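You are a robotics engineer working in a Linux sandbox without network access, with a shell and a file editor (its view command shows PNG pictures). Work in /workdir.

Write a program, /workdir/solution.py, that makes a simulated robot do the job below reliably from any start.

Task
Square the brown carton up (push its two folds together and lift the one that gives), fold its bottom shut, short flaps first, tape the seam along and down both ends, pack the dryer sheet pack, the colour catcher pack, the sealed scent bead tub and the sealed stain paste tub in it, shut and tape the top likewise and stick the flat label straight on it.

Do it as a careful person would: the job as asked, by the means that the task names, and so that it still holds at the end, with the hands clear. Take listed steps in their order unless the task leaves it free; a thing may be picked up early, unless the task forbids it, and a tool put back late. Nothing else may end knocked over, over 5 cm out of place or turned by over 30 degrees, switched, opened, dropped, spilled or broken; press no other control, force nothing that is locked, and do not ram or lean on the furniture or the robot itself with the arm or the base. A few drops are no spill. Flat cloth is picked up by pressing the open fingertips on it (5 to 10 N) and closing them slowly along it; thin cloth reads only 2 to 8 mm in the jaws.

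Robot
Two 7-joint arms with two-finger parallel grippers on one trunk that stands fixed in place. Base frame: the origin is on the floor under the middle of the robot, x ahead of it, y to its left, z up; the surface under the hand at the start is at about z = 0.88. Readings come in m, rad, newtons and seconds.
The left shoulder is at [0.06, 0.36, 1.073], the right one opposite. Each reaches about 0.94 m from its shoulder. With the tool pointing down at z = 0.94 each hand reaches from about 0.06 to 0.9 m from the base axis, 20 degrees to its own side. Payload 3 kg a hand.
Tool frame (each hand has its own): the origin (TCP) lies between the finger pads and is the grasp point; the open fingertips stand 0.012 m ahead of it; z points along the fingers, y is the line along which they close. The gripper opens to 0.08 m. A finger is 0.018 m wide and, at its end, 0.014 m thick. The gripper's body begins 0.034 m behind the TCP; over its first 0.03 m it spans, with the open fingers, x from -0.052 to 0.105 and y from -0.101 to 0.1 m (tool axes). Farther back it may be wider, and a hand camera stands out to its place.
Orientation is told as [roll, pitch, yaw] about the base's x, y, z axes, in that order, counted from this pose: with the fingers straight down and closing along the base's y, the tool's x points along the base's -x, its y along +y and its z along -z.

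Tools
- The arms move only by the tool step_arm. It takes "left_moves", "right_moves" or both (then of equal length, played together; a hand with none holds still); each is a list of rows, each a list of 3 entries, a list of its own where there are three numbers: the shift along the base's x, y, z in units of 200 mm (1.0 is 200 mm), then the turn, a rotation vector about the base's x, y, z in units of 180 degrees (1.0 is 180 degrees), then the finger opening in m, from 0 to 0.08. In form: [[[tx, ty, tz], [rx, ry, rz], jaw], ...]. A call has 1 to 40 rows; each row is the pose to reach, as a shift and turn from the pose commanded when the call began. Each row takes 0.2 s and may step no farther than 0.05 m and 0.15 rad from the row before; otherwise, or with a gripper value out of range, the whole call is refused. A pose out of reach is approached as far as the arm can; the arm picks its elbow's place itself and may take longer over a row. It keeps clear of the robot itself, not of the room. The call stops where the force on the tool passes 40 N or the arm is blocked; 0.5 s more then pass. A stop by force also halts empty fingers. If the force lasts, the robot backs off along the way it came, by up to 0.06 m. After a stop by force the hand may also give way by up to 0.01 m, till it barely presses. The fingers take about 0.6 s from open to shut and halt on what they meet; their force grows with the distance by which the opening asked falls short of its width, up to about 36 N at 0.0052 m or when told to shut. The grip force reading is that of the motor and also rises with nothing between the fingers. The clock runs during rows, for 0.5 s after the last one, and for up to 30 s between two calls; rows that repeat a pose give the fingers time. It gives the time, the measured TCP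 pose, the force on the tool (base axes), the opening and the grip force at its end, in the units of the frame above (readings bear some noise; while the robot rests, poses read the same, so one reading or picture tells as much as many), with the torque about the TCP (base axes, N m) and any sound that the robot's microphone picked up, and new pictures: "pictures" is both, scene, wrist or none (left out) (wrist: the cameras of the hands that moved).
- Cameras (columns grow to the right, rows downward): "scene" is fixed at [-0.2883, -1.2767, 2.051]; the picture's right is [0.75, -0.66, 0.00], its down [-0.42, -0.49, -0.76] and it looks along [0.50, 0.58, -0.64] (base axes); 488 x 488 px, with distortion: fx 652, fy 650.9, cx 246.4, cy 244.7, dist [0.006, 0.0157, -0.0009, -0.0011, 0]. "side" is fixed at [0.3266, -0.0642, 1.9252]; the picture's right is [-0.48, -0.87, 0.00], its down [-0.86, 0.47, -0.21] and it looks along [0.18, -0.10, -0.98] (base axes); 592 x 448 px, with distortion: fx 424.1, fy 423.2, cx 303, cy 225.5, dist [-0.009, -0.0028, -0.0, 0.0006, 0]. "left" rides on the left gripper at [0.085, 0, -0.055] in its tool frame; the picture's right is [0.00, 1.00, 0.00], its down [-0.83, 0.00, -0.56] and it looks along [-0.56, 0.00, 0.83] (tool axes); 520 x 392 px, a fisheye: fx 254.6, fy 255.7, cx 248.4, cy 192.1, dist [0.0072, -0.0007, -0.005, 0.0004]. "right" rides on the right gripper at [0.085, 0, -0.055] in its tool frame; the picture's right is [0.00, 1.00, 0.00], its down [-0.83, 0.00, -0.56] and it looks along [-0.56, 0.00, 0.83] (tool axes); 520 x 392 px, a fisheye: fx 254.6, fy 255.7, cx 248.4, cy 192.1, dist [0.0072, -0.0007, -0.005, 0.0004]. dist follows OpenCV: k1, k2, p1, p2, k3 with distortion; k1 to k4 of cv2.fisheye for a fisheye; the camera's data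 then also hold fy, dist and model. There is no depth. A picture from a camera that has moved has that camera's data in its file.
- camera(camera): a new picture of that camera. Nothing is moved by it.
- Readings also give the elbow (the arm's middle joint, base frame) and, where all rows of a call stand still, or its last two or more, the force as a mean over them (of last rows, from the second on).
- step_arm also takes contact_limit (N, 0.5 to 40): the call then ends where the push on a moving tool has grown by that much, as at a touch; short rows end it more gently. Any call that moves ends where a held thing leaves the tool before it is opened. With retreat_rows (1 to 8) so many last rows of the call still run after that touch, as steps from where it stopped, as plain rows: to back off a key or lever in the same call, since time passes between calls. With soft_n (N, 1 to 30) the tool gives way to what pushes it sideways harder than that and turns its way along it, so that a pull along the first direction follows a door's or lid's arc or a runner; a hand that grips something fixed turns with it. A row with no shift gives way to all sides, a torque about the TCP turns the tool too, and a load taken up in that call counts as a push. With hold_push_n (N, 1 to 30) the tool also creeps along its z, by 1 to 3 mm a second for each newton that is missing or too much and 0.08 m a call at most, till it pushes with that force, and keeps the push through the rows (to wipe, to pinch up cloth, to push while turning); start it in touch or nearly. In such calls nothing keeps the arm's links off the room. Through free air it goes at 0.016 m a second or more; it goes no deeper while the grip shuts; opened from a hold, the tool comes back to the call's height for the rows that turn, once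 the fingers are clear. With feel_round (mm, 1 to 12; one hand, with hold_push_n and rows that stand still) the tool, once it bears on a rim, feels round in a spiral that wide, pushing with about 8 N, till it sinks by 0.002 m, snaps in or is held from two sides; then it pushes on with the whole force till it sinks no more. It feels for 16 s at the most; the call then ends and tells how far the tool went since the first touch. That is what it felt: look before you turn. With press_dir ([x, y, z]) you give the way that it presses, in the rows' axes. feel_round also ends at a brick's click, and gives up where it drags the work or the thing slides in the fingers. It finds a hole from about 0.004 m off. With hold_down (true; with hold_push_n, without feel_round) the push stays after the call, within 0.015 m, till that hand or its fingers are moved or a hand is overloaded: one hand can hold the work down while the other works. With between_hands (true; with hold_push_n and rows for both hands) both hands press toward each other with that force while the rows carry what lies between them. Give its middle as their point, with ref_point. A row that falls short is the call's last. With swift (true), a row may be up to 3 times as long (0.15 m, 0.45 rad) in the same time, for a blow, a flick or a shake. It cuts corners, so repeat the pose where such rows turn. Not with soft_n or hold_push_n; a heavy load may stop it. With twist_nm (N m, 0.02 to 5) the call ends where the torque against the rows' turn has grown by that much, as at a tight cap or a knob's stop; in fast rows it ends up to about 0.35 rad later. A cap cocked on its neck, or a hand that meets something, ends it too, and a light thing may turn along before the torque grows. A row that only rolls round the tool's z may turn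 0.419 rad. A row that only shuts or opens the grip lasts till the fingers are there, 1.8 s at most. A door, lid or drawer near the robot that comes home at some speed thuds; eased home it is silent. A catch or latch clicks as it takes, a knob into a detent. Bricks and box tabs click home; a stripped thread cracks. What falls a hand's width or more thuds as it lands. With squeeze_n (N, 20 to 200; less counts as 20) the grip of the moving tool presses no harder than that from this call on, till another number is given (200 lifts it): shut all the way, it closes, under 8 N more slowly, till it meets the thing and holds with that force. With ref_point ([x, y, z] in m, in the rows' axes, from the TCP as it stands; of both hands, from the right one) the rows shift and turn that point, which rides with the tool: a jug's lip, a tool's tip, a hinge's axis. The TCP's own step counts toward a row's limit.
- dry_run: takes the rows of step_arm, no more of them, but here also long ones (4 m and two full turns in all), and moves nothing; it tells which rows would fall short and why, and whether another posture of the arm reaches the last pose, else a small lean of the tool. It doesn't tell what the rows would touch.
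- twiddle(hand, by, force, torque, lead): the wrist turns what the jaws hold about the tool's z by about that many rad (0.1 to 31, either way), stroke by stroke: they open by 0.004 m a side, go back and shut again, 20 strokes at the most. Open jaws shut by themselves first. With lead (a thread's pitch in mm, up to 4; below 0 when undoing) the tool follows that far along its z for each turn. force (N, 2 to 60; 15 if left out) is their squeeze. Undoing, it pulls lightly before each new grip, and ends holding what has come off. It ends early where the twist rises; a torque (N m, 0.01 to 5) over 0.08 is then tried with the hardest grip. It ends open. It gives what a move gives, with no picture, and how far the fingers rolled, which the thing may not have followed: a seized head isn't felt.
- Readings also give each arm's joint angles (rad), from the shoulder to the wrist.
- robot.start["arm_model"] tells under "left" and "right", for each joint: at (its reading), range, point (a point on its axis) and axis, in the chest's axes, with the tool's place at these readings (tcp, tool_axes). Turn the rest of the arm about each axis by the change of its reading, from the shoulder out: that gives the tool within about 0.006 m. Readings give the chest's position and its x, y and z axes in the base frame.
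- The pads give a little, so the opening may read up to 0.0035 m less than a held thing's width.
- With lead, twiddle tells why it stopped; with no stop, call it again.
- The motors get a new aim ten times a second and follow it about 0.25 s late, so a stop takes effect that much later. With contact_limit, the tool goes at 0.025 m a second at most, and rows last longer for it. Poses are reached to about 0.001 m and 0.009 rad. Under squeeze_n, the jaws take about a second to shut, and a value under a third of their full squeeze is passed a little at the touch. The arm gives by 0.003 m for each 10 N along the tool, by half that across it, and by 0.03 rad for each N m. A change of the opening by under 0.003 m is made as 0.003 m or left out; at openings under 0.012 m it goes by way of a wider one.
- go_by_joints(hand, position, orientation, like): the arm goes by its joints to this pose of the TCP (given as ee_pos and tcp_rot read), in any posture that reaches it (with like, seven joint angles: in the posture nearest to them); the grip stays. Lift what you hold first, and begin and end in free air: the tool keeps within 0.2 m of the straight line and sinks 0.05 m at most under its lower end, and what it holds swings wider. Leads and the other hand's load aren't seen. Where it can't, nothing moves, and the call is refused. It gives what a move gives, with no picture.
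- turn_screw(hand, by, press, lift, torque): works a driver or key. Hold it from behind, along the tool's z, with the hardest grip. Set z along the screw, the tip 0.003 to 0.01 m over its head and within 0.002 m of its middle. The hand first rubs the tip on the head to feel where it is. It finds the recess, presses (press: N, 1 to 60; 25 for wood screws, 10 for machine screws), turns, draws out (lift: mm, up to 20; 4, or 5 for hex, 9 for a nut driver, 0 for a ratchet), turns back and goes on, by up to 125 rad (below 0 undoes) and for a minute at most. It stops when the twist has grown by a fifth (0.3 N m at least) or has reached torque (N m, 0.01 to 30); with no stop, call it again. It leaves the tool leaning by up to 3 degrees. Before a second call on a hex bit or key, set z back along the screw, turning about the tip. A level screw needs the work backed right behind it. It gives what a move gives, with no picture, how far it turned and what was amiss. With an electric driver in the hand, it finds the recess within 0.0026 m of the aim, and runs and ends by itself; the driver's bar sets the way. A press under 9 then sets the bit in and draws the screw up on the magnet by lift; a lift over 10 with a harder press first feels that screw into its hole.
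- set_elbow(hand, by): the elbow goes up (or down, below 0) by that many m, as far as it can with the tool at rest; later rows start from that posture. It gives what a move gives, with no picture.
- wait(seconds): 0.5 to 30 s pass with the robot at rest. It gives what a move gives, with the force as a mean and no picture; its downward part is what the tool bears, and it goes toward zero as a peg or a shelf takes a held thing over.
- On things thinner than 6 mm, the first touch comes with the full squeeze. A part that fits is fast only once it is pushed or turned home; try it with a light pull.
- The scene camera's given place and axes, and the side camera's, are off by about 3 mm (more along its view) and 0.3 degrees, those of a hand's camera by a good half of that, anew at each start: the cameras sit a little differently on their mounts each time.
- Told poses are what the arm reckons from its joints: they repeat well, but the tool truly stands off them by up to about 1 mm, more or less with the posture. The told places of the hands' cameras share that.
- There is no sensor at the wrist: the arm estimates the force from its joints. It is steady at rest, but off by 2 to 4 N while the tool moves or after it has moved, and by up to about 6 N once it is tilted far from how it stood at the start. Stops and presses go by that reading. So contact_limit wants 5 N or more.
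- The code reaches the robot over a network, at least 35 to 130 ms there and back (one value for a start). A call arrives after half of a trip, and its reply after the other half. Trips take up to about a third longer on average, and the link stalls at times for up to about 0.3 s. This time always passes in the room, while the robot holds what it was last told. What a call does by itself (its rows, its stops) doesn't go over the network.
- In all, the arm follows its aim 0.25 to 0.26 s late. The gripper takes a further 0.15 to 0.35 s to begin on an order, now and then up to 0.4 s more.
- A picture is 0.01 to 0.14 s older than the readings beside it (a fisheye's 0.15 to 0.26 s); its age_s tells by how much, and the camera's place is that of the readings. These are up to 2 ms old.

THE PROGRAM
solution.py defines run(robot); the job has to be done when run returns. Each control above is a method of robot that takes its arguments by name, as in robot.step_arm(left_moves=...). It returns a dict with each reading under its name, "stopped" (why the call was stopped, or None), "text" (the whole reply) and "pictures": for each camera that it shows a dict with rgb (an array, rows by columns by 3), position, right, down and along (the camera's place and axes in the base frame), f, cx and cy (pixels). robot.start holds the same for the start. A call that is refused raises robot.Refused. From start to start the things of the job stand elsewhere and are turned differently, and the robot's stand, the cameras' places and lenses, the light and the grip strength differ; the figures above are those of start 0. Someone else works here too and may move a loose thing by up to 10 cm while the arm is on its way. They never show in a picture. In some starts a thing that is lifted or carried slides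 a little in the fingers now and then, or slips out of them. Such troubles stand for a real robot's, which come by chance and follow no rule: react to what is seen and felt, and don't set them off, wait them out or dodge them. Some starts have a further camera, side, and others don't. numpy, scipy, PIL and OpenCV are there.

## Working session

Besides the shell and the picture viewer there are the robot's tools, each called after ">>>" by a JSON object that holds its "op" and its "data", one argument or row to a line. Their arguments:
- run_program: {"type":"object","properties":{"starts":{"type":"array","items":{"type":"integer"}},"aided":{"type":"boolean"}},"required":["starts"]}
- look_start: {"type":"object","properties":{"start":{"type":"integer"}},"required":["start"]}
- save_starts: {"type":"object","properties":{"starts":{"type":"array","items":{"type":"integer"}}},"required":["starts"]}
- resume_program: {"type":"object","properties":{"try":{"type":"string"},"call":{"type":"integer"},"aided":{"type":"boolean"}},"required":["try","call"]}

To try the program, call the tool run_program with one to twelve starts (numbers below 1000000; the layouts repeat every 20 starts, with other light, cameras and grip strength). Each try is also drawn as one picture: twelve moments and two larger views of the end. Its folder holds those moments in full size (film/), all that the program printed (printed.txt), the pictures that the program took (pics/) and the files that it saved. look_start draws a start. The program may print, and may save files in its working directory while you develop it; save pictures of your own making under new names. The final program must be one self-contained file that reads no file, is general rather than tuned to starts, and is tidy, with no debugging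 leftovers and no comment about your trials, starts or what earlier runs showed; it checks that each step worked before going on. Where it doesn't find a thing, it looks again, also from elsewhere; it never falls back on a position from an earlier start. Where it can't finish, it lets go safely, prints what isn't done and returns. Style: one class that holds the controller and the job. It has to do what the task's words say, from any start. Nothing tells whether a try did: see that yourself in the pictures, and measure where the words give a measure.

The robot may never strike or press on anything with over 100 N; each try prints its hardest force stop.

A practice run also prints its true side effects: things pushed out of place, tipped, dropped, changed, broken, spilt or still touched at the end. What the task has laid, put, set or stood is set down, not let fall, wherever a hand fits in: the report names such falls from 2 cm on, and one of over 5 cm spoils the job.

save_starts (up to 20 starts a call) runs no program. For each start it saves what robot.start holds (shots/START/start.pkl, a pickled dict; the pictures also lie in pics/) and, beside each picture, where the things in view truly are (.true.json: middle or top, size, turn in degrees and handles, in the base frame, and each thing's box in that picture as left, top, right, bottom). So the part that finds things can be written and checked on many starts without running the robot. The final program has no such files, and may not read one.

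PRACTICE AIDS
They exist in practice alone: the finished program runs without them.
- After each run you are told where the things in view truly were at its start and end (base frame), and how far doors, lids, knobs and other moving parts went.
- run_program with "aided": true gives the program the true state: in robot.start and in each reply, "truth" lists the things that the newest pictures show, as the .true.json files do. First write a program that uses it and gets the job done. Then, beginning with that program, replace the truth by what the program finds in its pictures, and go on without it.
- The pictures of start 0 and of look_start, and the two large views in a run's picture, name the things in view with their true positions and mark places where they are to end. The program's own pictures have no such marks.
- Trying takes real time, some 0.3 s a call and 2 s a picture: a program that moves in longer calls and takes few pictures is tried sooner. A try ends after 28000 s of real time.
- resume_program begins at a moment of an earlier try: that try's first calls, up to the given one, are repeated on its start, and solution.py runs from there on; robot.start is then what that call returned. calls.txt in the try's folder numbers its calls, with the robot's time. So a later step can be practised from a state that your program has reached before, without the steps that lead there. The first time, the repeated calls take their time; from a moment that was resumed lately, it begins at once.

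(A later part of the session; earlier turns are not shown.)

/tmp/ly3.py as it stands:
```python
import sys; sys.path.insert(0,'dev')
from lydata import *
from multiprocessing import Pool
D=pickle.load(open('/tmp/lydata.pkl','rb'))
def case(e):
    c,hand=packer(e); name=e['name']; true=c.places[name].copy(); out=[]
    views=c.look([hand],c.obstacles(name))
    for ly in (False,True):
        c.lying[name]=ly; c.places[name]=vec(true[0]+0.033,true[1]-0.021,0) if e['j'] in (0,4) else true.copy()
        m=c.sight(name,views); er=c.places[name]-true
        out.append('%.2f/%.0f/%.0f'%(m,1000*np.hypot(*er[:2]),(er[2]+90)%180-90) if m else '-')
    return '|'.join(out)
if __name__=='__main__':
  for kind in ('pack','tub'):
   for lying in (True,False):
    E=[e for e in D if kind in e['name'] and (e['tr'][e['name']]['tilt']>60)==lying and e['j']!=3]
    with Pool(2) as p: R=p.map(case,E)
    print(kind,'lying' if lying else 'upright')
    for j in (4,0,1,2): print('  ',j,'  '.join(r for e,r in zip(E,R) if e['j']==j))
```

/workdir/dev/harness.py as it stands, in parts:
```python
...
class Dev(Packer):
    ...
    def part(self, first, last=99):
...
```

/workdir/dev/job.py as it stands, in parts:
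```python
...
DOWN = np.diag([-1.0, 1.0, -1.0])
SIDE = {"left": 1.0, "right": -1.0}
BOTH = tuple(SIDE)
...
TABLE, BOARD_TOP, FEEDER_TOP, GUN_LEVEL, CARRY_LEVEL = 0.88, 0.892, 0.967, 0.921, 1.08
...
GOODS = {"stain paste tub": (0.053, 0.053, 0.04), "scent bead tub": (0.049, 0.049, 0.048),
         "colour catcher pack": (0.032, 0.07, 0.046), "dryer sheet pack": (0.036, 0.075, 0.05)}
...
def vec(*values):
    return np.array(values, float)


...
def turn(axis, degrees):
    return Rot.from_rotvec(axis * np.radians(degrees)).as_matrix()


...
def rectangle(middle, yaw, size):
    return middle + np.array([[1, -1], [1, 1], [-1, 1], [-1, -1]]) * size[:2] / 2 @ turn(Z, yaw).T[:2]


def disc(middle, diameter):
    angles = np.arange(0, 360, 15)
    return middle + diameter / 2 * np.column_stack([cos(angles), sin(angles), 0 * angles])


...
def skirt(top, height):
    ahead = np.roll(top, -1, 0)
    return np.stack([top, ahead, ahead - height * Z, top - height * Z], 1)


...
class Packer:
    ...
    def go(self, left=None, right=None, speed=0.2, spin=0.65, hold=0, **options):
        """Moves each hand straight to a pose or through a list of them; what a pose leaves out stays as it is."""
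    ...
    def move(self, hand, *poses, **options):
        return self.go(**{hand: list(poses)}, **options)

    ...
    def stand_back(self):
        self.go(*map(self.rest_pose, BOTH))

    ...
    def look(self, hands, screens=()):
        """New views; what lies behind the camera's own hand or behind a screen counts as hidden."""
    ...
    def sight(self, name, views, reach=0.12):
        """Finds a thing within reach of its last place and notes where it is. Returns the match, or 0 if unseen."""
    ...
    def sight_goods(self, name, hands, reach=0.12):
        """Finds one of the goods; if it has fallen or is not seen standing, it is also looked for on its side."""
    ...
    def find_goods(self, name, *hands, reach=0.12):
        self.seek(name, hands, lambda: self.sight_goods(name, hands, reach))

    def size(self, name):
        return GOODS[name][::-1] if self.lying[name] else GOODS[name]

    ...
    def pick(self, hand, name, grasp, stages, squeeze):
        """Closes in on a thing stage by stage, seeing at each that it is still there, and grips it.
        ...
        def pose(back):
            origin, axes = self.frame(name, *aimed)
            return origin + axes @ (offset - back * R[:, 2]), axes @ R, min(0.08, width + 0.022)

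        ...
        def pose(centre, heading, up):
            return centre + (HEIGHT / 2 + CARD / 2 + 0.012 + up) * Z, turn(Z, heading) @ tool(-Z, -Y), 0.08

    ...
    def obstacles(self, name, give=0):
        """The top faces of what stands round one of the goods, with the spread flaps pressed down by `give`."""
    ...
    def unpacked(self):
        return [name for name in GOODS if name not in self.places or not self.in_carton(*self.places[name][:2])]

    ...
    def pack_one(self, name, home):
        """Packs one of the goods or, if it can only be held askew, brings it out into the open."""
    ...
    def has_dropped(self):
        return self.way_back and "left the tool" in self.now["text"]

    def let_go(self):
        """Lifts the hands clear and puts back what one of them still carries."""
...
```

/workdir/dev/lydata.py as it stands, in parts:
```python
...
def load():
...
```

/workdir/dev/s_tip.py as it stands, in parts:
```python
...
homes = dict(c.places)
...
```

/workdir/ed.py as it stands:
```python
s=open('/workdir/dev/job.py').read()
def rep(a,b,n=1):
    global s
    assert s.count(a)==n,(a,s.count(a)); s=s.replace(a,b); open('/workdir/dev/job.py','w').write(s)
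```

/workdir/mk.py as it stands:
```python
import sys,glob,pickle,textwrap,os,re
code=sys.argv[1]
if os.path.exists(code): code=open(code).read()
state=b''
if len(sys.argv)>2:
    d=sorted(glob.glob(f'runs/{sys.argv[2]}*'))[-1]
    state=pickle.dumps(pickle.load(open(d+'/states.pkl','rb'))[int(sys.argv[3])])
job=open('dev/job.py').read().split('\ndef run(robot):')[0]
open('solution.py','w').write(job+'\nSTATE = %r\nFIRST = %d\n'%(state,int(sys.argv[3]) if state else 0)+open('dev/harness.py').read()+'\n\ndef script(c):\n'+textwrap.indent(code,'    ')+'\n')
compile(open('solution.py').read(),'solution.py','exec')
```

```bash
cd /workdir; cat > /tmp/e.py <<'EOF'
from ed import rep
rep('''        width, length, height = GOODS[name]
        top = disc(origin, width) if width == length else rectangle(origin, yaw, (width, length))
        if self.lying[name]:
            sides = (skirt(top, height) - origin + height / 2 * Z) @ turn(axes[:, 1], 90).T
            return [(1, origin - width / 2 * Z + sides)]
        return [(0.5, skirt(top, height)), (1, [top])]
''','''        width, length, height = self.size(name)
        if self.lying[name] and name.endswith("tub"):
            return [(1, origin - height / 2 * Z + skirt(disc(width / 2 * Z, height), width) @ turn(axes[:, 1], 90).T)]
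        top = disc(origin, width) if width == length else rectangle(origin, yaw, (width, length))
        return [(0 if self.lying[name] else 0.5, skirt(top, height)), (1, [top])]
''')
EOF
PYTHONPATH=. python3 /tmp/e.py; sed -i "s/for kind in ('pack','tub')/for kind in ('pack',)/" /tmp/ly3.py; time python3 /tmp/ly3.py
```

```text
pack lying
   4 -|-  -|0.68/1/1  -|0.71/1/-1  -|0.71/2/-1  -|0.68/1/-0  0.45/114/5|0.72/1/-1  -|0.71/2/1  -|0.72/3/0  -|0.66/3/2  -|0.73/2/-0  -|0.72/4/0
   0 -|0.66/2/-1  -|0.70/1/0  -|0.70/2/-0  -|0.70/1/-0  -|0.74/1/-0  0.47/114/5|0.75/1/-1  -|0.75/2/-0  -|0.72/1/-1  -|0.73/0/0  -|0.73/2/0  -|0.74/2/0  -|0.75/1/-0  -|0.70/3/1
   1 -|0.67/2/1  -|0.70/1/1  -|0.68/1/1  -|0.70/1/-1  -|0.66/1/-1  -|0.66/1/-0  -|0.73/2/0  -|0.58/1/-1  -|0.66/0/1
   2 -|0.60/2/0  -|0.61/1/0  -|0.63/1/-0  -|0.66/0/0  -|0.61/1/0  -|0.66/3/-1  -|0.70/2/-1  -|0.55/1/-0  -|0.58/1/0
pack upright
   4 0.70/1/2|0.43/6/4  0.74/5/5|-  0.74/7/2|0.45/22/7  0.74/3/-2|-  0.71/2/4|0.65/7/-2  0.74/6/9|-  0.75/3/4|0.60/4/-0  0.75/3/0|-  0.67/0/-2|0.47/10/6  0.77/15/5|-  0.69/8/-3|0.46/18/-15
   0 0.76/0/2|-  0.77/3/2|-  0.68/6/-0|-  0.81/1/0|-  0.74/1/0|-  0.71/2/-0|-  0.76/2/-1|-  0.80/2/-1|-  0.73/1/2|-  -|-  0.72/6/2|-
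   1 0.64/2/-1|-  0.65/2/0|-  0.75/7/2|0.43/20/4  0.73/2/0|-  0.73/2/-1|-  0.69/2/-3|-  0.75/1/-1|-  0.73/2/-1|-  0.73/1/2|-  -|-  0.74/5/0|-
   2 0.66/1/-1|-  0.59/5/1|-  0.65/10/1|0.49/161/80  0.64/2/-1|-  0.66/2/-2|-  0.61/6/-4|-  0.72/1/-2|-  0.63/3/-1|-  0.67/2/4|-  -|-  0.68/6/0|-
real	0m37.115s
user	1m6.905s
sys	0m0.762s
```

```bash
cd /workdir; cat > /tmp/e.py <<'EOF'
from ed import rep
rep('''        self.lying = dict.fromkeys(GOODS, False)    # which of the goods may be lying on their side
''','''        self.lying = dict.fromkeys(GOODS, False)    # which of the goods were last seen on their side
        self.upset = set()                          # the goods that have been dropped, missed or moved
''')
rep('''        """Finds one of the goods; if it has fallen or is not seen standing, it is also looked for on its side."""
        views, last, fallen = self.look(hands, self.obstacles(name)), self.places[name], self.lying[name]
        seen = [(0.0, fallen, last)]
        for lying in (False, True):
            if fallen or not seen[-1][0]:
''','''        """Finds one of the goods; if it was upset or is not seen standing, it is also looked for on its side."""
        views, last = self.look(hands, self.obstacles(name)), self.places[name]
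        seen = [(0.0, self.lying[name], last)]
        for lying in (False, True):
            if name in self.upset or not seen[-1][0]:
''')
rep('''        self.move(hand, (vec(*self.places[name][:2], CARRY_LEVEL + 0.02), turn(Z, -60 * SIDE[hand]) @ DOWN))
        for neighbour in self.unpacked():
            if neighbour != name:
                self.sight(neighbour, self.look([hand], self.obstacles(neighbour)))
        self.find_goods(name, hand)
''','''        for level in (TABLE + 0.22, TABLE + 0.165):
            self.move(hand, (vec(*self.places[name][:2], level), turn(Z, -60 * SIDE[hand]) @ DOWN))
            for neighbour in self.upset.intersection(self.unpacked()) - {name}:
                self.sight_goods(neighbour, [hand])
            self.find_goods(name, hand)
''')
rep('''                if self.has_dropped():
                    self.places[name], self.lying[name] = vec(*self.aim[self.way_back[0]][0][:2], 0), True
''','''                self.upset.add(name)
                if self.has_dropped():
                    self.places[name] = vec(*self.aim[self.way_back[0]][0][:2], 0)
''')
rep('''        """Closes in on a thing stage by stage, seeing at each that it is still there, and grips it.
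''','''        """Closes in on a thing in ever slower stages, seeing at each that it is still there, and grips it.
''')
rep("pose(back), speed=0.12)","pose(back), speed=back + 0.005)")
EOF
PYTHONPATH=. python3 /tmp/e.py
cat > /tmp/q.py <<'EOF'
import sys; sys.path.insert(0,'dev')
from lydata import *
D=pickle.load(open('/tmp/lydata.pkl','rb'))
E=[e for e in D if 'pack' in e['name'] and e['tr'][e['name']]['tilt']<=60 and e['j']==0]
F=[e for e in D if 'pack' in e['name'] and e['tr'][e['name']]['tilt']>60 and e['j']==0]
for e in (E[9],F[5]): print(e['run'],e['name'],{n:(t['centre'],t['tilt']) for n,t in e['tr'].items()})
cv2.imwrite('v/m.png',np.hstack([e['shot'][2]['rgb'] for e in (E[9],F[5])])[...,::-1])
EOF
python3 /tmp/q.py
```

```text
074_start48 dryer sheet pack {'stain paste tub': ([0.51, 0.082, 0.912], 0), 'scent bead tub': ([0.548, 0.249, 0.916], 89), 'colour catcher pack': ([0.643, 0.086, 0.915], 0), 'dryer sheet pack': ([0.587, 0.306, 0.917], 43)}
078_start57 colour catcher pack {'stain paste tub': ([0.501, -0.09, 0.912], 2), 'scent bead tub': ([0.592, -0.09, 0.916], 2), 'colour catcher pack': ([0.508, 0.109, 0.908], 90), 'dryer sheet pack': ([0.524, 0.221, 0.91], 90)}
```

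View /workdir/v/m.png

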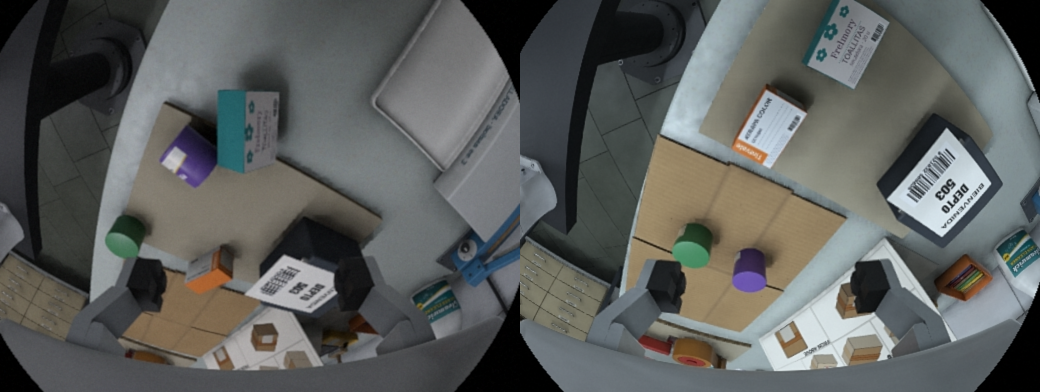

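```bash
cd /workdir; cat > /tmp/e.py <<'EOF'
from ed import rep
rep('''            for neighbour in self.upset.intersection(self.unpacked()) - {name}:
                self.sight_goods(neighbour, [hand])
            self.find_goods(name, hand)
''','''            for neighbour in self.unpacked():
                if neighbour != name:
                    self.sight(neighbour, self.look([hand], self.obstacles(neighbour)))
            self.find_goods(name, hand)
''')
rep('''    def pack(self):
''','''    def try_packing(self, name, home):
        for _ in range(3):
            try:
                if name in self.unpacked():
                    self.pack_one(name, home)
            except RuntimeError as trouble:
                print(f"Trouble: {trouble}.")
                self.upset.add(name)
                if self.has_dropped():
                    self.places[name] = vec(*self.aim[self.way_back[0]][0][:2], 0)
                self.let_go()

    def pack(self):
''')
rep('''        for name in 8 * list(GOODS):
            try:
                if name in self.unpacked():
                    self.pack_one(name, homes[name])
            except RuntimeError as trouble:
                print(f"Trying again: {trouble}.")
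                self.upset.add(name)
                if self.has_dropped():
                    self.places[name] = vec(*self.aim[self.way_back[0]][0][:2], 0)
                self.let_go()
''','''        for name in 3 * list(GOODS):
            self.try_packing(name, homes[name])
''')
EOF
PYTHONPATH=. python3 /tmp/e.py
cat > dev/s_a.py <<'EOF'
c.part(11, 13)
EOF
python3 mk.py dev/s_a.py 073_start30 204
```

```text
(no output)
```

>>> {"op": "resume_program", "data": {
  "try": "073_start30",
  "call": 204,
  "aided": true
}}

```text
start 30: the program ran to its end; ended at 1210 s after 499 calls; force stops 0; side effects: none; picture: runs/079_start30/film.png
truly, at the start (base frame, m): brown carton middle [0.525, -0.226, 0.882], turned -97.0 degrees; dryer sheet pack middle [0.52, 0.125, 0.917], turned -90.0 degrees; brown carton inside top [0.486, -0.221, 0.976], turned -97.0 degrees; colour catcher pack middle [0.52, 0.015, 0.915], turned -90.0 degrees; sealed scent bead tub middle [0.44, 0.125, 0.916], turned -90.0 degrees; sealed stain paste tub middle [0.44, 0.015, 0.912], turned -90.0 degrees; flat label middle [0.64, 0.07, 0.967], turned -90.0 degrees; label feeder middle [0.666, 0.07, 0.929], turned -90.0 degrees; supplies work board middle [0.565, 0.07, 0.886], turned -90.0 degrees; brown carton back wall middle [0.503, -0.409, 0.892], turned to 178.0 degrees (shut 90.0, open 0.0); brown carton back top flap middle [0.595, -0.42, 0.892], turned to 0.0 degrees (shut 90.0, open 0.0); brown carton right wall middle [0.502, -0.422, 0.885], turned to 2.0 degrees (shut 90.0, open 0.0); brown carton right top flap middle [0.59, -0.433, 0.885], turned to -0.0 degrees (shut 90.0, open 0.0); brown carton left wall middle [0.527, -0.213, 0.889], turned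 to 2.0 degrees (shut 90.0, open 0.0); brown carton left top flap middle [0.615, -0.224, 0.889], turned to 0.0 degrees (shut 90.0, open 0.0); brown carton back bottom flap middle [0.411, -0.398, 0.892], turned to 0.0 degrees (shut 90.0, open 0.0)
truly, at the end (base frame, m): brown carton middle [0.407, -0.293, 0.927], turned 89.0 degrees; dryer sheet pack middle [0.459, 0.127, 0.91], turned -89.0 degrees; brown carton inside top [0.501, -0.294, 0.888], turned 89.0 degrees; colour catcher pack middle [0.541, -0.332, 0.91], turned 179.0 degrees; sealed scent bead tub middle [0.461, -0.252, 0.911], turned 46.0 degrees; sealed stain paste tub middle [0.461, -0.336, 0.907], turned 44.0 degrees; flat label middle [0.64, 0.07, 0.967], turned -90.0 degrees; brown carton left top flap middle [0.5, -0.445, 0.982], turned to -73.5 degrees (shut 90.0, open 0.0); brown carton right top flap middle [0.503, -0.141, 0.982], turned to -74.2 degrees (shut 90.0, open 0.0); brown carton left wall middle [0.5, -0.4, 0.927], turned to 89.8 degrees (shut 90.0, open 0.0); brown carton front top flap middle [0.406, -0.292, 1.02], turned to -0.5 degrees (shut 90.0, open 0.0); red tape gun middle [0.533, -0.652, 0.921], turned 5.0 degrees; brown carton back top flap middle [0.595, -0.294, 1.02], turned to 1.2 degrees (shut 90.0, open 0.0); brown carton right wall middle [0.502, -0.187, 0.927], turned to 89.8 degrees (shut 90.0, open 0.0); supplies work board middle [0.565, 0.07, 0.886], turned -90.0 degrees; tape gun work board middle [0.558, -0.626, 0.886], turned -90.0 degrees
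truly, parts that move: brown carton back wall turns from 90 (shut) to 0 (open) degrees: 178 at the start, 46.9 to 178 on the way, 90.2 at the end; brown carton back top flap turns from 90 (shut) to 0 (open) degrees: 0 at the start, -2 to 3.7 on the way, 1.2 at the end; brown carton right wall turns from 90 (shut) to 0 (open) degrees: 2 at the start, 2 to 133.1 on the way, 89.8 at the end; brown carton right top flap turns from 90 (shut) to 0 (open) degrees: -0 at the start, -123 to -0 on the way, -74.2 at the end; brown carton left wall turns from 90 (shut) to 0 (open) degrees: 2 at the start, 2 to 133.1 on the way, 89.8 at the end; brown carton left top flap turns from 90 (shut) to 0 (open) degrees: 0 at the start, -122 to 0 on the way, -73.5 at the end; brown carton back bottom flap turns from 90 (shut) to 0 (open) degrees: 0 at the start, 0 to 90.3 on the way, 90.1 at the end; brown carton right bottom flap turns from 90 (shut) to 0 (open) degrees: -0 at the start, -0 to 90 on the way, 89.9 at the end
Trouble: stopped in row 5 (right hand): the held thing left the tool; the commanded pose is now the measured one.
Trouble: stopped in row 4 (right hand): the held thing left the tool; the commanded pose is now the measured one.
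Trouble: the dryer sheet pack has moved.
Trouble: the dryer sheet pack has moved.
Trouble: the dryer sheet pack has moved.
Trouble: the dryer sheet pack has moved.
Trouble: the dryer sheet pack has moved.
Trouble: the dryer sheet pack has moved.
Trouble: the dryer sheet pack is not to be seen.
Trouble: the dryer sheet pack has moved.
Trouble: the dryer sheet pack has moved.
Trouble: the dryer sheet pack has moved.
Trouble: the dryer sheet pack has moved.
Trouble: the dryer sheet pack has moved.
Trouble: the dryer sheet pack has moved.
Trouble: the dryer sheet pack has moved.
Trouble: the dryer sheet pack has moved.
Trouble: the dryer sheet pack has moved.
Trouble: the dryer sheet pack is not in the carton.
Trouble: the dryer sheet pack has moved.
Trouble: the dryer sheet pack has moved.
Trouble: the dryer sheet pack has moved.
Trouble: the dryer sheet pack has moved.
Trouble: the dryer sheet pack has moved.
Trouble: the dryer sheet pack has moved.
Trouble: the dryer sheet pack has moved.
Trouble: the dryer sheet pack has moved.
Trouble: the dryer sheet pack has moved.
Trouble: the dryer sheet pack is not in the carton.
Not done: 11 pack the goods
```

```bash
cd /workdir; grep -n "left the tool" runs/079_start30/trace.txt | cut -c1-60; awk '/left the tool/{n++} n>=4' runs/079_start30/trace.txt | cut -c1-130 | sed 's/try_packing:[0-9]*\///' | head -60; cat fv.py
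```

```text
136:[284] pack_one:917/set_in:881 t=624 r F[2, 0, 2] w23.6 s
137:[284] LET GO RuntimeError: stopped in row 5 (right hand)
161:[302] pack_one:917/set_in:882 t=651 r F[2, 2, 2] w11.4 s
162:[302] LET GO RuntimeError: stopped in row 4 (right hand)
[302] LET GO RuntimeError: stopped in row 4 (right hand): the held thing left the tool; the commanded pose is now the measured one
[304] let_go:1184/let_go:1006 t=653 l F[0, -1, -2] w79.8 r F[2, 1, 2] w27.7 
[305] let_go:1184/let_go:1008 t=654 l F[0, 1, -3] w79.8 r F[1, 1, 1] w27.7 
[306] pack_one:900 t=657 l F[0, 0, -1] w79.8 r F[1, 1, 2] w80.2 
[307] pack_one:902 t=659 r F[2, 0, 2] w80.2 
[308] FIT#47 find_goods:375/sight_goods:370 dryer sheet pack [ 0.4042 -0.0122 45.    ] match 0.00 0.6s
[308] FIT#48 find_goods:375/sight_goods:370 bright [ 0.4838  0.1232 -0.9375] match 0.72 0.6s
[308]    ERR dryer sheet pack [ 0.8 -0.8] -0.9 tilt 90 z 0.91
[309] pack_one:902 t=661 r F[2, 1, 2] w80.2 
[310] FIT#49 find_goods:375/sight_goods:370 dryer sheet pack [ 0.3638  0.0032 44.0625] match 0.00 0.4s
[310] FIT#50 find_goods:375/sight_goods:370 bright [ 0.4838  0.1224 -0.1562] match 0.73 0.4s
[310]    ERR dryer sheet pack [ 0.8 -1.6] -0.2 tilt 90 z 0.91
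[311] pack_one:911/drag:471 t=666 r F[1, -2, 2] w28.9 
[312] pack_one:911/drag:472 t=668 r F[2, -1, 4] w28.9 stopped in row 1 (right hand): the force on the tool changed by as much as w
[313] pack_one:911/drag:473 t=669 r F[6, 0, 8] w28.9 
[314] pack_one:911/drag:474 t=670 r F[1, 0, 0] w28.9 
[315] pack_one:900 t=671 l F[-1, -1, -1] w79.8 r F[3, 0, 0] w80.2 
[316] pack_one:902 t=674 r F[3, 1, 1] w80.2 
[317] FIT#51 find_goods:375/sight_goods:370 dryer sheet pack [ 0.3638  0.0024 44.8438] match 0.00 0.5s
[317] FIT#52 find_goods:375/sight_goods:370 bright [0.4596 0.127  1.0938] match 0.73 0.5s
[317]    ERR dryer sheet pack [ 0.6 -0. ] 0.1 tilt 90 z 0.91
[318] pack_one:902 t=676 r F[2, -1, 0] w80.2 
[319] FIT#53 find_goods:375/sight_goods:370 dryer sheet pack [ 0.3396  0.007  46.0938] match 0.00 0.4s
[319] FIT#54 find_goods:375/sight_goods:370 bright [ 0.4596  0.1261 -0.3125] match 0.69 0.5s
[319]    ERR dryer sheet pack [ 0.6 -0.9] -1.3 tilt 90 z 0.91
[320] pack_one:913/pick:445 t=679 r F[2, 0, 0] w71.1 
[321] FIT#55 pack_one:913/pick:446 bright [0.4602 0.1253 0.7812] match 0.57 0.5s
[321]    ERR dryer sheet pack [ 1.2 -1.7] -0.2 tilt 90 z 0.91
[322] pack_one:913/pick:445 t=682 r F[2, 1, 3] w71.1 
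[323] FIT#56 pack_one:913/pick:446 bright [  0.3565   0.0728 102.0312] match 0.09 0.5s
[323] LET GO RuntimeError: the dryer sheet pack has moved
[325] let_go:1184/let_go:1006 t=684 l F[-1, -1, -1] w79.8 r F[2, 0, 4] w80.2 
[326] let_go:1184/let_go:1008 t=686 l F[0, 0, -2] w79.8 r F[2, 2, 1] w80.2 
[327] pack_one:900 t=689 l F[0, 0, -1] w79.8 r F[2, 0, 1] w80.2 
[328] pack_one:902 t=692 r F[1, 2, 3] w80.2 
[329] FIT#57 find_goods:375/sight_goods:370 dryer sheet pack [ 0.3402  0.0053 45.7812] match 0.00 0.4s
[329] FIT#58 find_goods:375/sight_goods:370 bright [0.4598 0.1253 0.3125] match 0.73 0.4s
[329]    ERR dryer sheet pack [ 0.8 -1.7] -0.7 tilt 90 z 0.91
[330] pack_one:902 t=694 r F[1, 1, 2] w80.2 
[331] FIT#59 find_goods:375/sight_goods:370 dryer sheet pack [0.3398 0.0053 0.3125] match 0.00 0.5s
[331] FIT#60 find_goods:375/sight_goods:370 bright [0.4594 0.1259 1.5625] match 0.71 0.5s
[331]    ERR dryer sheet pack [ 0.4 -1.1] 0.6 tilt 90 z 0.91
[332] pack_one:913/pick:445 t=697 r F[1, 0, 3] w71.1 
[333] FIT#61 pack_one:913/pick:446 bright [0.4596 0.1253 0.    ] match 0.58 0.4s
[333]    ERR dryer sheet pack [ 0.6 -1.7] -1.0 tilt 90 z 0.91
[334] pack_one:913/pick:445 t=700 r F[2, -2, 1] w71.1 
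[335] FIT#62 pack_one:913/pick:446 bright [  0.3546   0.0736 101.25  ] match 0.10 0.4s
[335] LET GO RuntimeError: the dryer sheet pack has moved
[337] let_go:1184/let_go:1006 t=702 l F[-1, 0, -2] w79.8 r F[2, -2, 1] w80.2 
[338] let_go:1184/let_go:1008 t=704 l F[0, 0, -1] w79.8 r F[1, -1, 0] w80.2 
[339] pack_one:900 t=707 l F[0, -1, 1] w79.8 r F[1, -1, 2] w80.2 
[340] pack_one:902 t=709 r F[2, 1, 2] w80.2 
[341] FIT#63 find_goods:375/sight_goods:370 dryer sheet pack [ 0.3396  0.0053 45.    ] match 0.00 0.4s
[341] FIT#64 find_goods:375/sight_goods:370 bright [0.4596 0.1261 0.9375] match 0.74 0.4s
[341]    ERR dryer sheet pack [ 0.6 -0.9] -0.1 tilt 90 z 0.91
[342] pack_one:902 t=711 r F[1, -2, 2] w80.2 
[343] FIT#65 find_goods:375/sight_goods:370 dryer sheet pack [ 0.3396  0.0061 45.9375] match 0.00 0.4s
[343] FIT#66 find_goods:375/sight_goods:370 bright [0.4592 0.1257 1.25  ] match 0.71 0.4s
[343]    ERR dryer sheet pack [ 0.2 -1.3] 0.2 tilt 90 z 0.91
[344] pack_one:913/pick:445 t=714 r F[2, -1, 0] w71.1 
"""fv.py RUN "[fit idx]" [cols] [scale] : picture + evidence with the fitted outline"""
import sys,pickle,glob,os; sys.path[:0]=['/workdir/dev']
from job import *
run_=sys.argv[1]; d='runs/'+run_ if os.path.isdir('runs/'+run_) else sorted(glob.glob(f'runs/{run_}*'))[-1]
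S=pickle.load(open(d+'/shots.pkl','rb')); F=pickle.load(open(d+'/fits.pkl','rb'))
cols=int(sys.argv[3]) if len(sys.argv)>3 else 4; scale=float(sys.argv[4]) if len(sys.argv)>4 else .75
ims=[]
for i in eval(sys.argv[2]):
    n,idx,extra,col,layers,best,match=F[i]
    for k,x in zip(idx,extra):
        v=dict(S[k][2],**x); im=np.ascontiguousarray(v['rgb'][:,:,::-1]); e=evidence(v,col)
        em=cv2.cvtColor((127+127*e).astype(np.uint8),cv2.COLOR_GRAY2BGR)
        c=paint(v,layers); edge=(c!=cv2.erode(c,np.ones((3,3))))
        im[edge]=(255,255,0); em[edge]=(0,0,255)
        cv2.putText(im,f'#{i} {S[k][0]} {S[k][1]} {match:.2f}',(3,16),0,0.55,(0,255,255),1)
        ims+=[im,em] if len(sys.argv)<=5 else [im]
while len(ims)%cols: ims.append(0*ims[0])
cv2.imwrite('v/m.png',cv2.resize(np.vstack([np.hstack(ims[i:i+cols]) for i in range(0,len(ims),cols)]),None,fx=scale,fy=scale,interpolation=cv2.INTER_AREA))
```

```bash
cd /workdir; python3 fv.py 079 "[55,56]" 4 0.75
```

```text
(no output)
```

View /workdir/v/m.png

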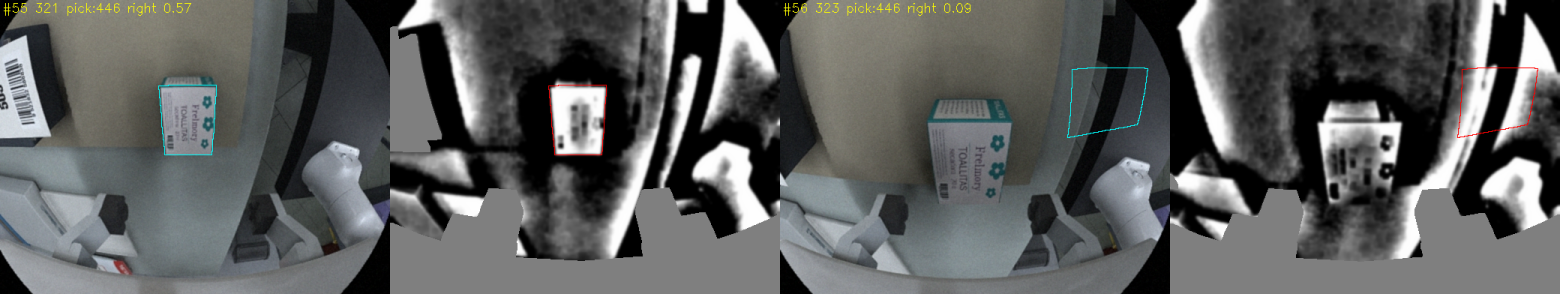

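```bash
cd /workdir; cat > /tmp/e.py <<'EOF'
from ed import rep
rep("self.pick(hand, name, grasp, (0.11, 0.045, 0.024), squeeze=20)","self.pick(hand, name, grasp, (0.13,) if self.lying[name] else (0.11, 0.045, 0.024), squeeze=20)")
EOF
PYTHONPATH=. python3 /tmp/e.py
python3 mk.py dev/s_a.py 073_start30 204
```

```text
(no output)
```

>>> {"op": "resume_program", "data": {
  "try": "079_start30",
  "call": 204,
  "aided": true
}}

```text
start 30: the program ran to its end; ended at 711 s after 119 calls; force stops 0; side effects: none; picture: runs/080_start30/film.png
truly, at the start (base frame, m): brown carton middle [0.525, -0.226, 0.882], turned -97.0 degrees; dryer sheet pack middle [0.52, 0.125, 0.917], turned -90.0 degrees; brown carton inside top [0.486, -0.221, 0.976], turned -97.0 degrees; colour catcher pack middle [0.52, 0.015, 0.915], turned -90.0 degrees; sealed scent bead tub middle [0.44, 0.125, 0.916], turned -90.0 degrees; sealed stain paste tub middle [0.44, 0.015, 0.912], turned -90.0 degrees; flat label middle [0.64, 0.07, 0.967], turned -90.0 degrees; label feeder middle [0.666, 0.07, 0.929], turned -90.0 degrees; supplies work board middle [0.565, 0.07, 0.886], turned -90.0 degrees; brown carton back wall middle [0.503, -0.409, 0.892], turned to 178.0 degrees (shut 90.0, open 0.0); brown carton back top flap middle [0.595, -0.42, 0.892], turned to 0.0 degrees (shut 90.0, open 0.0); brown carton right wall middle [0.502, -0.422, 0.885], turned to 2.0 degrees (shut 90.0, open 0.0); brown carton right top flap middle [0.59, -0.433, 0.885], turned to -0.0 degrees (shut 90.0, open 0.0); brown carton left wall middle [0.527, -0.213, 0.889], turned to 2.0 degrees (shut 90.0, open 0.0); brown carton left top flap middle [0.615, -0.224, 0.889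], turned to 0.0 degrees (shut 90.0, open 0.0); brown carton back bottom flap middle [0.411, -0.398, 0.892], turned to 0.0 degrees (shut 90.0, open 0.0)
truly, at the end (base frame, m): brown carton middle [0.413, -0.294, 0.927], turned 90.0 degrees; dryer sheet pack middle [0.546, -0.259, 0.912], turned -180.0 degrees; brown carton inside top [0.507, -0.294, 0.888], turned 90.0 degrees; colour catcher pack middle [0.546, -0.332, 0.91], turned -180.0 degrees; sealed scent bead tub middle [0.468, -0.254, 0.911], turned 45.0 degrees; sealed stain paste tub middle [0.467, -0.338, 0.907], turned 41.0 degrees; flat label middle [0.64, 0.07, 0.967], turned -90.0 degrees; brown carton left top flap middle [0.507, -0.354, 0.971], turned to 87.3 degrees (shut 90.0, open 0.0); brown carton left wall middle [0.507, -0.401, 0.927], turned to 89.8 degrees (shut 90.0, open 0.0); brown carton front top flap middle [0.446, -0.294, 1.006], turned to 45.2 degrees (shut 90.0, open 0.0); red tape gun middle [0.533, -0.652, 0.921], turned 5.0 degrees; brown carton back top flap middle [0.566, -0.294, 1.004], turned to 49.1 degrees (shut 90.0, open 0.0); brown carton right top flap middle [0.507, -0.234, 0.971], turned to 87.5 degrees (shut 90.0, open 0.0); brown carton right wall middle [0.507, -0.187, 0.927], turned to 89.8 degrees (shut 90.0, open 0.0); supplies work board middle [0.565, 0.07, 0.886], turned -90.0 degrees; tape gun work board middle [0.558, -0.626, 0.886], turned -90.0 degrees
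truly, parts that move: brown carton back wall turns from 90 (shut) to 0 (open) degrees: 178 at the start, 90.2 to 178 on the way, 90.2 at the end; brown carton back top flap turns from 90 (shut) to 0 (open) degrees: 0 at the start, 0 to 90.3 on the way, 49.1 at the end; brown carton right wall turns from 90 (shut) to 0 (open) degrees: 2 at the start, 2 to 89.8 on the way, 89.8 at the end; brown carton right top flap turns from 90 (shut) to 0 (open) degrees: -0 at the start, -74.2 to 90.6 on the way, 87.5 at the end; brown carton left wall turns from 90 (shut) to 0 (open) degrees: 2 at the start, 2 to 89.8 on the way, 89.8 at the end; brown carton left top flap turns from 90 (shut) to 0 (open) degrees: 0 at the start, -73.6 to 91.1 on the way, 87.3 at the end; brown carton back bottom flap turns from 90 (shut) to 0 (open) degrees: 0 at the start, 0 to 90.1 on the way, 90 at the end; brown carton front top flap turns from 90 (shut) to 0 (open) degrees: -0.5 at the start, -0.5 to 90.2 on the way, 45.2 at the end
Done.
```

```bash
cd /workdir; python3 mk.py dev/s_a.py 079_start30 305
```

```text
(no output)
```

```bash
cd /workdir; cat > dev/s_b.py <<'EOF'
c.try_packing("dryer sheet pack", vec(0.52, 0.125, 0))
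c.go(*((vec(*c.aim[hand][0][:2], TABLE + 0.28), DOWN) for hand in BOTH))
c.stand_back()
c.part(11, 13)
EOF
python3 mk.py dev/s_b.py 079_start30 305
```

```text
(no output)
```

>>> {"op": "resume_program", "data": {
  "try": "079_start30",
  "call": 305,
  "aided": true
}}

```text
start 30: the program ran to its end; ended at 813 s after 123 calls; force stops 0; side effects: none; picture: runs/081_start30/film.png
truly, at the start (base frame, m): brown carton middle [0.525, -0.226, 0.882], turned -97.0 degrees; dryer sheet pack middle [0.52, 0.125, 0.917], turned -90.0 degrees; brown carton inside top [0.486, -0.221, 0.976], turned -97.0 degrees; colour catcher pack middle [0.52, 0.015, 0.915], turned -90.0 degrees; sealed scent bead tub middle [0.44, 0.125, 0.916], turned -90.0 degrees; sealed stain paste tub middle [0.44, 0.015, 0.912], turned -90.0 degrees; flat label middle [0.64, 0.07, 0.967], turned -90.0 degrees; label feeder middle [0.666, 0.07, 0.929], turned -90.0 degrees; supplies work board middle [0.565, 0.07, 0.886], turned -90.0 degrees; brown carton back wall middle [0.503, -0.409, 0.892], turned to 178.0 degrees (shut 90.0, open 0.0); brown carton back top flap middle [0.595, -0.42, 0.892], turned to 0.0 degrees (shut 90.0, open 0.0); brown carton right wall middle [0.502, -0.422, 0.885], turned to 2.0 degrees (shut 90.0, open 0.0); brown carton right top flap middle [0.59, -0.433, 0.885], turned to -0.0 degrees (shut 90.0, open 0.0); brown carton left wall middle [0.527, -0.213, 0.889], turned to 2.0 degrees (shut 90.0, open 0.0); brown carton left top flap middle [0.615, -0.224, 0.889], turned to 0.0 degrees (shut 90.0, open 0.0); brown carton back bottom flap middle [0.411, -0.398, 0.892], turned to 0.0 degrees (shut 90.0, open 0.0)
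truly, at the end (base frame, m): brown carton middle [0.412, -0.297, 0.927], turned 85.0 degrees; dryer sheet pack middle [0.541, -0.259, 0.912], turned -180.0 degrees; brown carton inside top [0.506, -0.306, 0.888], turned 85.0 degrees; colour catcher pack middle [0.52, 0.015, 0.915], turned -90.0 degrees; sealed scent bead tub middle [0.445, 0.121, 0.916], turned -88.0 degrees; sealed stain paste tub middle [0.462, -0.344, 0.907], turned 39.0 degrees; flat label middle [0.64, 0.07, 0.967], turned -90.0 degrees; brown carton left top flap middle [0.493, -0.457, 0.983], turned to -73.4 degrees (shut 90.0, open 0.0); brown carton right top flap middle [0.519, -0.154, 0.982], turned to -74.2 degrees (shut 90.0, open 0.0); brown carton left wall middle [0.496, -0.412, 0.927], turned to 89.8 degrees (shut 90.0, open 0.0); brown carton front top flap middle [0.411, -0.297, 1.02], turned to -0.5 degrees (shut 90.0, open 0.0); brown carton back top flap middle [0.599, -0.313, 1.02], turned to 1.2 degrees (shut 90.0, open 0.0); red tape gun middle [0.533, -0.652, 0.921], turned 5.0 degrees; brown carton right wall middle [0.515, -0.199, 0.927], turned to 89.8 degrees (shut 90.0, open 0.0); supplies work board middle [0.565, 0.07, 0.886], turned -90.0 degrees; tape gun work board middle [0.558, -0.626, 0.886], turned -90.0 degrees
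truly, parts that move: brown carton back wall turns from 90 (shut) to 0 (open) degrees: 178 at the start, 90.2 to 178 on the way, 90.2 at the end; brown carton back top flap turns from 90 (shut) to 0 (open) degrees: 0 at the start, 0 to 1.3 on the way, 1.2 at the end; brown carton right wall turns from 90 (shut) to 0 (open) degrees: 2 at the start, 2 to 89.8 on the way, 89.8 at the end; brown carton right top flap turns from 90 (shut) to 0 (open) degrees: -0 at the start, -97.8 to -0 on the way, -74.2 at the end; brown carton left wall turns from 90 (shut) to 0 (open) degrees: 2 at the start, 2 to 89.8 on the way, 89.8 at the end; brown carton left top flap turns from 90 (shut) to 0 (open) degrees: 0 at the start, -73.6 to 0 on the way, -73.4 at the end; brown carton back bottom flap turns from 90 (shut) to 0 (open) degrees: 0 at the start, 0 to 90.1 on the way, 90.1 at the end; brown carton front top flap turns from 90 (shut) to 0 (open) degrees: -0.5 at the start, -0.5 to -0.5 on the way, -0.5 at the end
Trouble: a pose is out of reach.
Trouble: the scent bead tub is not in the carton.
Trouble: the scent bead tub is not in the carton.
Trouble: the scent bead tub is not in the carton.
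Not done: 11 pack the goods
```

```bash
cd /workdir; cut -c1-170 runs/081_start30/trace.txt | sed 's/try_packing:[0-9]*\///; s/find_goods:375\/sight_goods:370/sg/' | grep -v "relax\|let_go:" | head -100
```

```text
[306] pack_one:900 t=654 l F[0, 0, -1] w79.8 r F[1, 0, 2] w80.2 right hand out of reach, approached as far as the arm can: row 9 (row 9: joint 2, 7 at its
[306] LET GO RuntimeError: a pose is out of reach
[310] pack_one:900 t=662 l F[0, 0, 0] w79.8 r F[2, 1, 1] w80.2 
[311] pack_one:902 t=664 r F[0, 1, 0] w80.2 
[312] FIT#0 sg dryer sheet pack [ 0.5209  0.1241 -0.7812] match 0.79 0.3s
[312]    ERR dryer sheet pack [ 0.9 -0.9] -0.8 tilt 0 z 0.917
[312] FIT#1 sg bright [ 0.5234  0.0128 -5.3125] match 0.23 0.6s
[313] pack_one:902 t=666 r F[2, 0, 1] w80.2 
[314] FIT#2 sg dryer sheet pack [ 0.5207  0.1232 -1.4062] match 0.80 0.5s
[314]    ERR dryer sheet pack [ 0.7 -1.8] -1.4 tilt 0 z 0.917
[314] FIT#3 sg bright [0.3975 0.2016 2.9688] match 0.26 0.5s
[315] pack_one:913/pick:445 t=669 r F[1, 0, 2] w58.1 
[316] FIT#4 pack_one:913/pick:446 dryer sheet pack [ 0.5211  0.1228 -1.0938] match 0.72 0.4s
[316]    ERR dryer sheet pack [ 1.1 -2.2] -1.1 tilt 0 z 0.917
[317] pack_one:913/pick:445 t=671 r F[2, 1, 4] w58.1 
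[318] FIT#5 pack_one:913/pick:446 dryer sheet pack [0.5196 0.1241 0.7812] match 0.66 0.4s
[318]    ERR dryer sheet pack [-0.4 -0.9] 0.8 tilt 0 z 0.917
[319] pack_one:913/pick:445 t=673 r F[2, 0, 3] w58.1 
[320] FIT#6 pack_one:913/pick:446 dryer sheet pack [0.5204 0.1228 0.1562] match 0.67 0.6s
[320]    ERR dryer sheet pack [ 0.4 -2.2] 0.2 tilt 0 z 0.917
[321] pack_one:913/pick:452 t=676 r F[2, 0, 1] w58.1 
[322] pack_one:913/pick:455 t=678 r F[2, 0, 2] w35.0 
[323] pack_one:917/set_in:881 t=680 r F[1, 2, 1] w35.0 
[324] pack_one:917/set_in:882 t=684 r F[2, 2, 1] w35.0 
[325] pack_one:917/set_in:884 t=685 r F[0, 1, 1] w35.0 
[326] pack_one:917/set_in:885 t=688 r F[2, -1, 1] w35.0 
[327] pack_one:917/set_in:888 t=689 r F[2, -1, 1] w48.3 
[328] pack_one:917/set_in:890 t=691 r F[2, -1, 0] w48.3 
[329] FIT#7 sg dryer sheet pack [ 0.5398 -0.2596 91.375 ] match 0.65 0.6s
[329]    ERR dryer sheet pack [-1.2 -0.6] 1.4 tilt 0 z 0.912
[329] FIT#8 sg bright [ 0.5438 -0.265  90.125 ] match 0.34 0.5s
[330] pack_one:917/set_in:892 t=694 r F[1, 1, 0] w80.2 
[331]  t=696 l F[0, 0, 0] w79.8 r F[0, -1, 2] w80.2 
[332] stand_back:295 t=700 l F[0, 2, -2] w79.8 r F[2, 2, 6] w80.2 
[332] STEP 11 pack the goods
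[334] FIT#9 pack:932 card [  0.5051  -0.3045  -5.       0.25     1.5    -73.25     0.5    -72.875 ] match 0.65 0.4s
[334]    ERR carton True [-0.8  0.7  0.2] 0.0 tilt 90 btf=1 ltf=-73 lw=90 rtf=-74 rw=90
[335] pack:933 t=704 l F[0, -1, -1] w79.8 
[336] pack:940 t=708 l F[0, 0, -1] w79.8 r F[0, -1, 1] w80.2 
[337] pack:941/stand_back:295 t=711 l F[1, 0, -3] w79.8 r F[2, 2, 5] w80.2 
[342] FIT#10 pack:943 card [  0.5061  -0.3055  -5.      -0.0625   2.     -74.875   -0.5    -71.75  ] match 0.65 0.4s
[342]    ERR carton True [ 0.2 -0.3  0.2] 0.0 tilt 90 btf=1 ltf=-73 lw=90 rtf=-74 rw=90
[342] FIT#11 sg stain paste tub [ 0.4598 -0.3458  0.    ] match 0.69 0.2s
[342]    ERR stain paste tub [-2.2 -1.8] -39.0 tilt 0 z 0.907
[342] FIT#12 sg scent bead tub [ 0.434  -0.1906  0.    ] match 0.08 0.2s
[342] FIT#13 sg scent bead tub [ 0.5527 -0.2389 10.    ] match 0.07 0.3s
[343] pack:945/find_goods:375 t=718 l F[1, 2, -4] w79.8 r F[3, 3, 5] w80.2 
[345] FIT#14 sg scent bead tub [ 0.4446 -0.1466  0.    ] match 0.23 0.2s
[345] FIT#15 sg scent bead tub [ 0.4415 -0.1997 -1.25  ] match 0.12 0.3s
[346] pack:945/find_goods:375 t=721 l F[-2, 1, -3] w79.8 r F[3, 3, 4] w80.2 
[348] FIT#16 sg scent bead tub [ 0.4215 -0.2108  0.    ] match 0.17 0.1s
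[348] FIT#17 sg scent bead tub [ 0.4265 -0.2051  0.    ] match 0.10 0.2s
[349] pack:945/find_goods:375 t=723 l F[-1, 3, -3] w79.8 r F[3, 2, 4] w80.2 
[351] FIT#18 sg scent bead tub [ 0.4469 -0.1326  0.    ] match 0.44 0.2s
[351]    ERR scent bead tub [   1.9 -253.6] 88.0 tilt 0 z 0.916
[351] FIT#19 sg colour catcher pack [ 0.4537 -0.3476 40.75  ] match 0.18 0.3s
[351] FIT#20 sg bright [ 0.5249 -0.3399 38.875 ] match 0.42 0.2s
[352] pack:945/find_goods:375 t=726 l F[-1, 0, -3] w79.8 r F[2, 3, 4] w80.2 
[354] FIT#21 sg colour catcher pack [ 0.4384 -0.3457 86.375 ] match 0.21 0.3s
[354] FIT#22 sg bright [ 0.5234 -0.3424 39.5   ] match 0.46 0.2s
[354]    ERR colour catcher pack [   3.4 -357.4] 39.5 tilt 0 z 0.915
[354] FIT#23 sg dryer sheet pack [  0.5411  -0.2604 -88.    ] match 0.74 0.2s
[354]    ERR dryer sheet pack [ 0.1 -1.4] 2.0 tilt 0 z 0.912
[354] FIT#24 sg bright [  0.4925  -0.2731 -98.4688] match 0.29 0.2s
[354] LET GO NoneType: None
[358]  t=730 l F[-1, 0, -3] w79.8 r F[2, 1, 4] w80.2 
[363] FIT#25 pack:932 card [  0.5063  -0.3057  -5.       0.0625   2.875  -72.875   -1.     -69.75  ] match 0.66 0.4s
[363]    ERR carton True [ 0.4 -0.5  0.2] 0.0 tilt 90 btf=1 ltf=-73 lw=90 rtf=-74 rw=90
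[364] pack:933 t=739 l F[-1, 1, 0] w79.8 
[365] FIT#26 sg scent bead tub [ 0.2869 -0.0926  0.    ] match 0.00 0.3s
[365] FIT#27 sg scent bead tub [ 0.2869 -0.0726  0.    ] match 0.00 0.7s
[366] pack:936/find_goods:375 t=742 l F[0, -1, -2] w79.8 
[367] FIT#28 sg scent bead tub [ 0.5069 -0.2126  0.    ] match 0.30 0.3s
[367] FIT#29 sg scent bead tub [ 0.4669 -0.2126  0.    ] match 0.45 0.7s
[367]    ERR scent bead tub [  21.9 -333.6] 88.0 tilt 0 z 0.916
[368] pack:940 t=746 l F[-1, -2, -2] w79.8 r F[2, 0, 2] w80.2 
[369] pack:941/stand_back:295 t=750 l F[0, 0, -3] w79.8 r F[1, 2, 6] w80.2 
[374] FIT#30 pack:943 card [  0.5063  -0.3057  -5.       1.       2.75   -72.5     -0.75   -70.5   ] match 0.65 0.5s
[374]    ERR carton True [ 0.4 -0.5  0.2] 0.0 tilt 90 btf=1 ltf=-73 lw=90 rtf=-74 rw=90
[374] FIT#31 sg stain paste tub [ 0.4598 -0.3471  0.    ] match 0.68 0.2s
[374]    ERR stain paste tub [-2.2 -3.1] -39.0 tilt 0 z 0.907
[374] FIT#32 sg scent bead tub [ 0.5069 -0.1526  0.    ] match 0.14 0.1s
[374] FIT#33 sg scent bead tub [ 0.4383 -0.1941  3.5938] match 0.09 0.3s
[375] pack:945/find_goods:375 t=756 l F[0, -1, -2] w79.8 r F[2, 1, 4] w80.2 
[377] FIT#34 sg scent bead tub [ 0.4452 -0.1481  0.    ] match 0.23 0.2s
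[377] FIT#35 sg scent bead tub [ 0.446  -0.1493 -2.8125] match 0.13 0.2s
[378] pack:945/find_goods:375 t=758 l F[-1, 0, -2] w79.8 r F[3, 1, 4] w80.2 
[380] FIT#36 sg scent bead tub [ 0.4462 -0.1533  0.    ] match 0.27 0.2s
[380] FIT#37 sg scent bead tub [ 0.4469 -0.1593 -1.25  ] match 0.11 0.2s
[381] pack:945/find_goods:375 t=760 l F[1, 0, -3] w79.8 r F[2, 2, 5] w80.2 
[383] FIT#38 sg scent bead tub [ 0.4469 -0.1351  0.    ] match 0.45 0.3s
[383]    ERR scent bead tub [   1.9 -256.1] 88.0 tilt 0 z 0.916
[383] FIT#39 sg colour catcher pack [ 0.4545 -0.3486 49.8125] match 0.19 0.4s
[383] FIT#40 sg bright [ 0.5239 -0.3424 73.25  ] match 0.41 0.3s
[384] pack:945/find_goods:375 t=762 l F[0, 0, -2] w79.8 r F[2, 0, 4] w80.2 
[386] FIT#41 sg colour catcher pack [ 0.4426 -0.349  70.125 ] match 0.26 0.3s
[386] FIT#42 sg bright [ 0.5239 -0.3426 79.1875] match 0.42 0.2s
[386]    ERR colour catcher pack [   3.9 -357.6] 79.2 tilt 0 z 0.915
[386] FIT#43 sg dryer sheet pack [  0.54    -0.2602 -92.6875] match 0.74 0.2s
[386]    ERR dryer sheet pack [-1.  -1.2] -2.7 tilt 0 z 0.912
```

```bash
cd /workdir; ls runs/074_start42; sed -n '/^def script/,$p' runs/074_start42/*.py | head -50
```

```text
calls.txt
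film
film.png
fits.pkl
log.pkl
pics
printed.txt
shots.pkl
solution.py
states.pkl
trace.txt
def script(c):
    c.tries = 1
    c.part(0, 0)
    rng = np.random.default_rng(int(1e4 * c.robot.start["left_ee_pos"][0]))
    c.centre, c.below, c.flaps = c.spot + vec(0, -0.3, 0.047), CARD / 2, vec(*FLAPS["spread"])
    c.go(left=(c.spot + vec(-0.01, 0.34, 0.26), turn(Y, 5) @ DOWN))
    for name in GOODS:
        c.places.setdefault(name, c.places["label"] - 0.14 * X)
        c.find(name, "left", reach=0.16)
    homes = dict(c.places)
    for name in GOODS:
        try:
            c.move("left", (vec(*c.places[name][:2], TABLE + 0.2), turn(Z, -60) @ DOWN, 0.08))
            grasp, yaw, direct = c.choose_grasp(name, "left")
            p, R, jaw = c.pick("left", name, grasp, (0.11,), squeeze=20)
            if "tub" in name:
                q = p + vec(0.0, 0.03 * np.sign(p[1] - c.places["label"][1]), 0.012)
                c.move("left", (p + 0.012 * Z,), (q, turn(Z, rng.uniform(-30, 30) - 20) @ turn(Y, 56) @ DOWN), speed=0.05)
            else:
                q = p + vec(rng.uniform(-0.02, 0.02), rng.uniform(0, 0.09) * np.sign(p[1] - c.places["label"][1]), 0.03)
                c.move("left", (p + 0.03 * Z,), (q, turn(Z, rng.uniform(-40, 40)) @ turn(Y, -52) @ R), speed=0.05)
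            c.move("left", (None, None, 0.08), hold=3)
        except RuntimeError as e:
            print(e)
        c.move("left", (vec(*c.aim["left"][0][:2], TABLE + 0.2), None, 0.08))
    c.go(left=(c.spot + vec(-0.01, 0.34, 0.26), turn(Y, 5) @ DOWN))
    trace("VIEWS", len(SHOTS))
    c.snap("left")
    T = dict(TRUTH)
    for name in GOODS:
        t = [v for k, v in T.items() if k.endswith(name)][0]
        p = vec(*t["centre"])
        print(name, t["centre"], t["yaw"], t["tilt"])
        if p[2] < 0.8:
            continue
        for z, yaw in ((TABLE + 0.22, -60), (p[2] + 0.125, -90), (p[2] + 0.075, -90), (TABLE + 0.2, 0)):
            c.move("left", (vec(*p[:2], z), turn(Z, yaw) @ DOWN, 0.075))
            c.snap("left")
```

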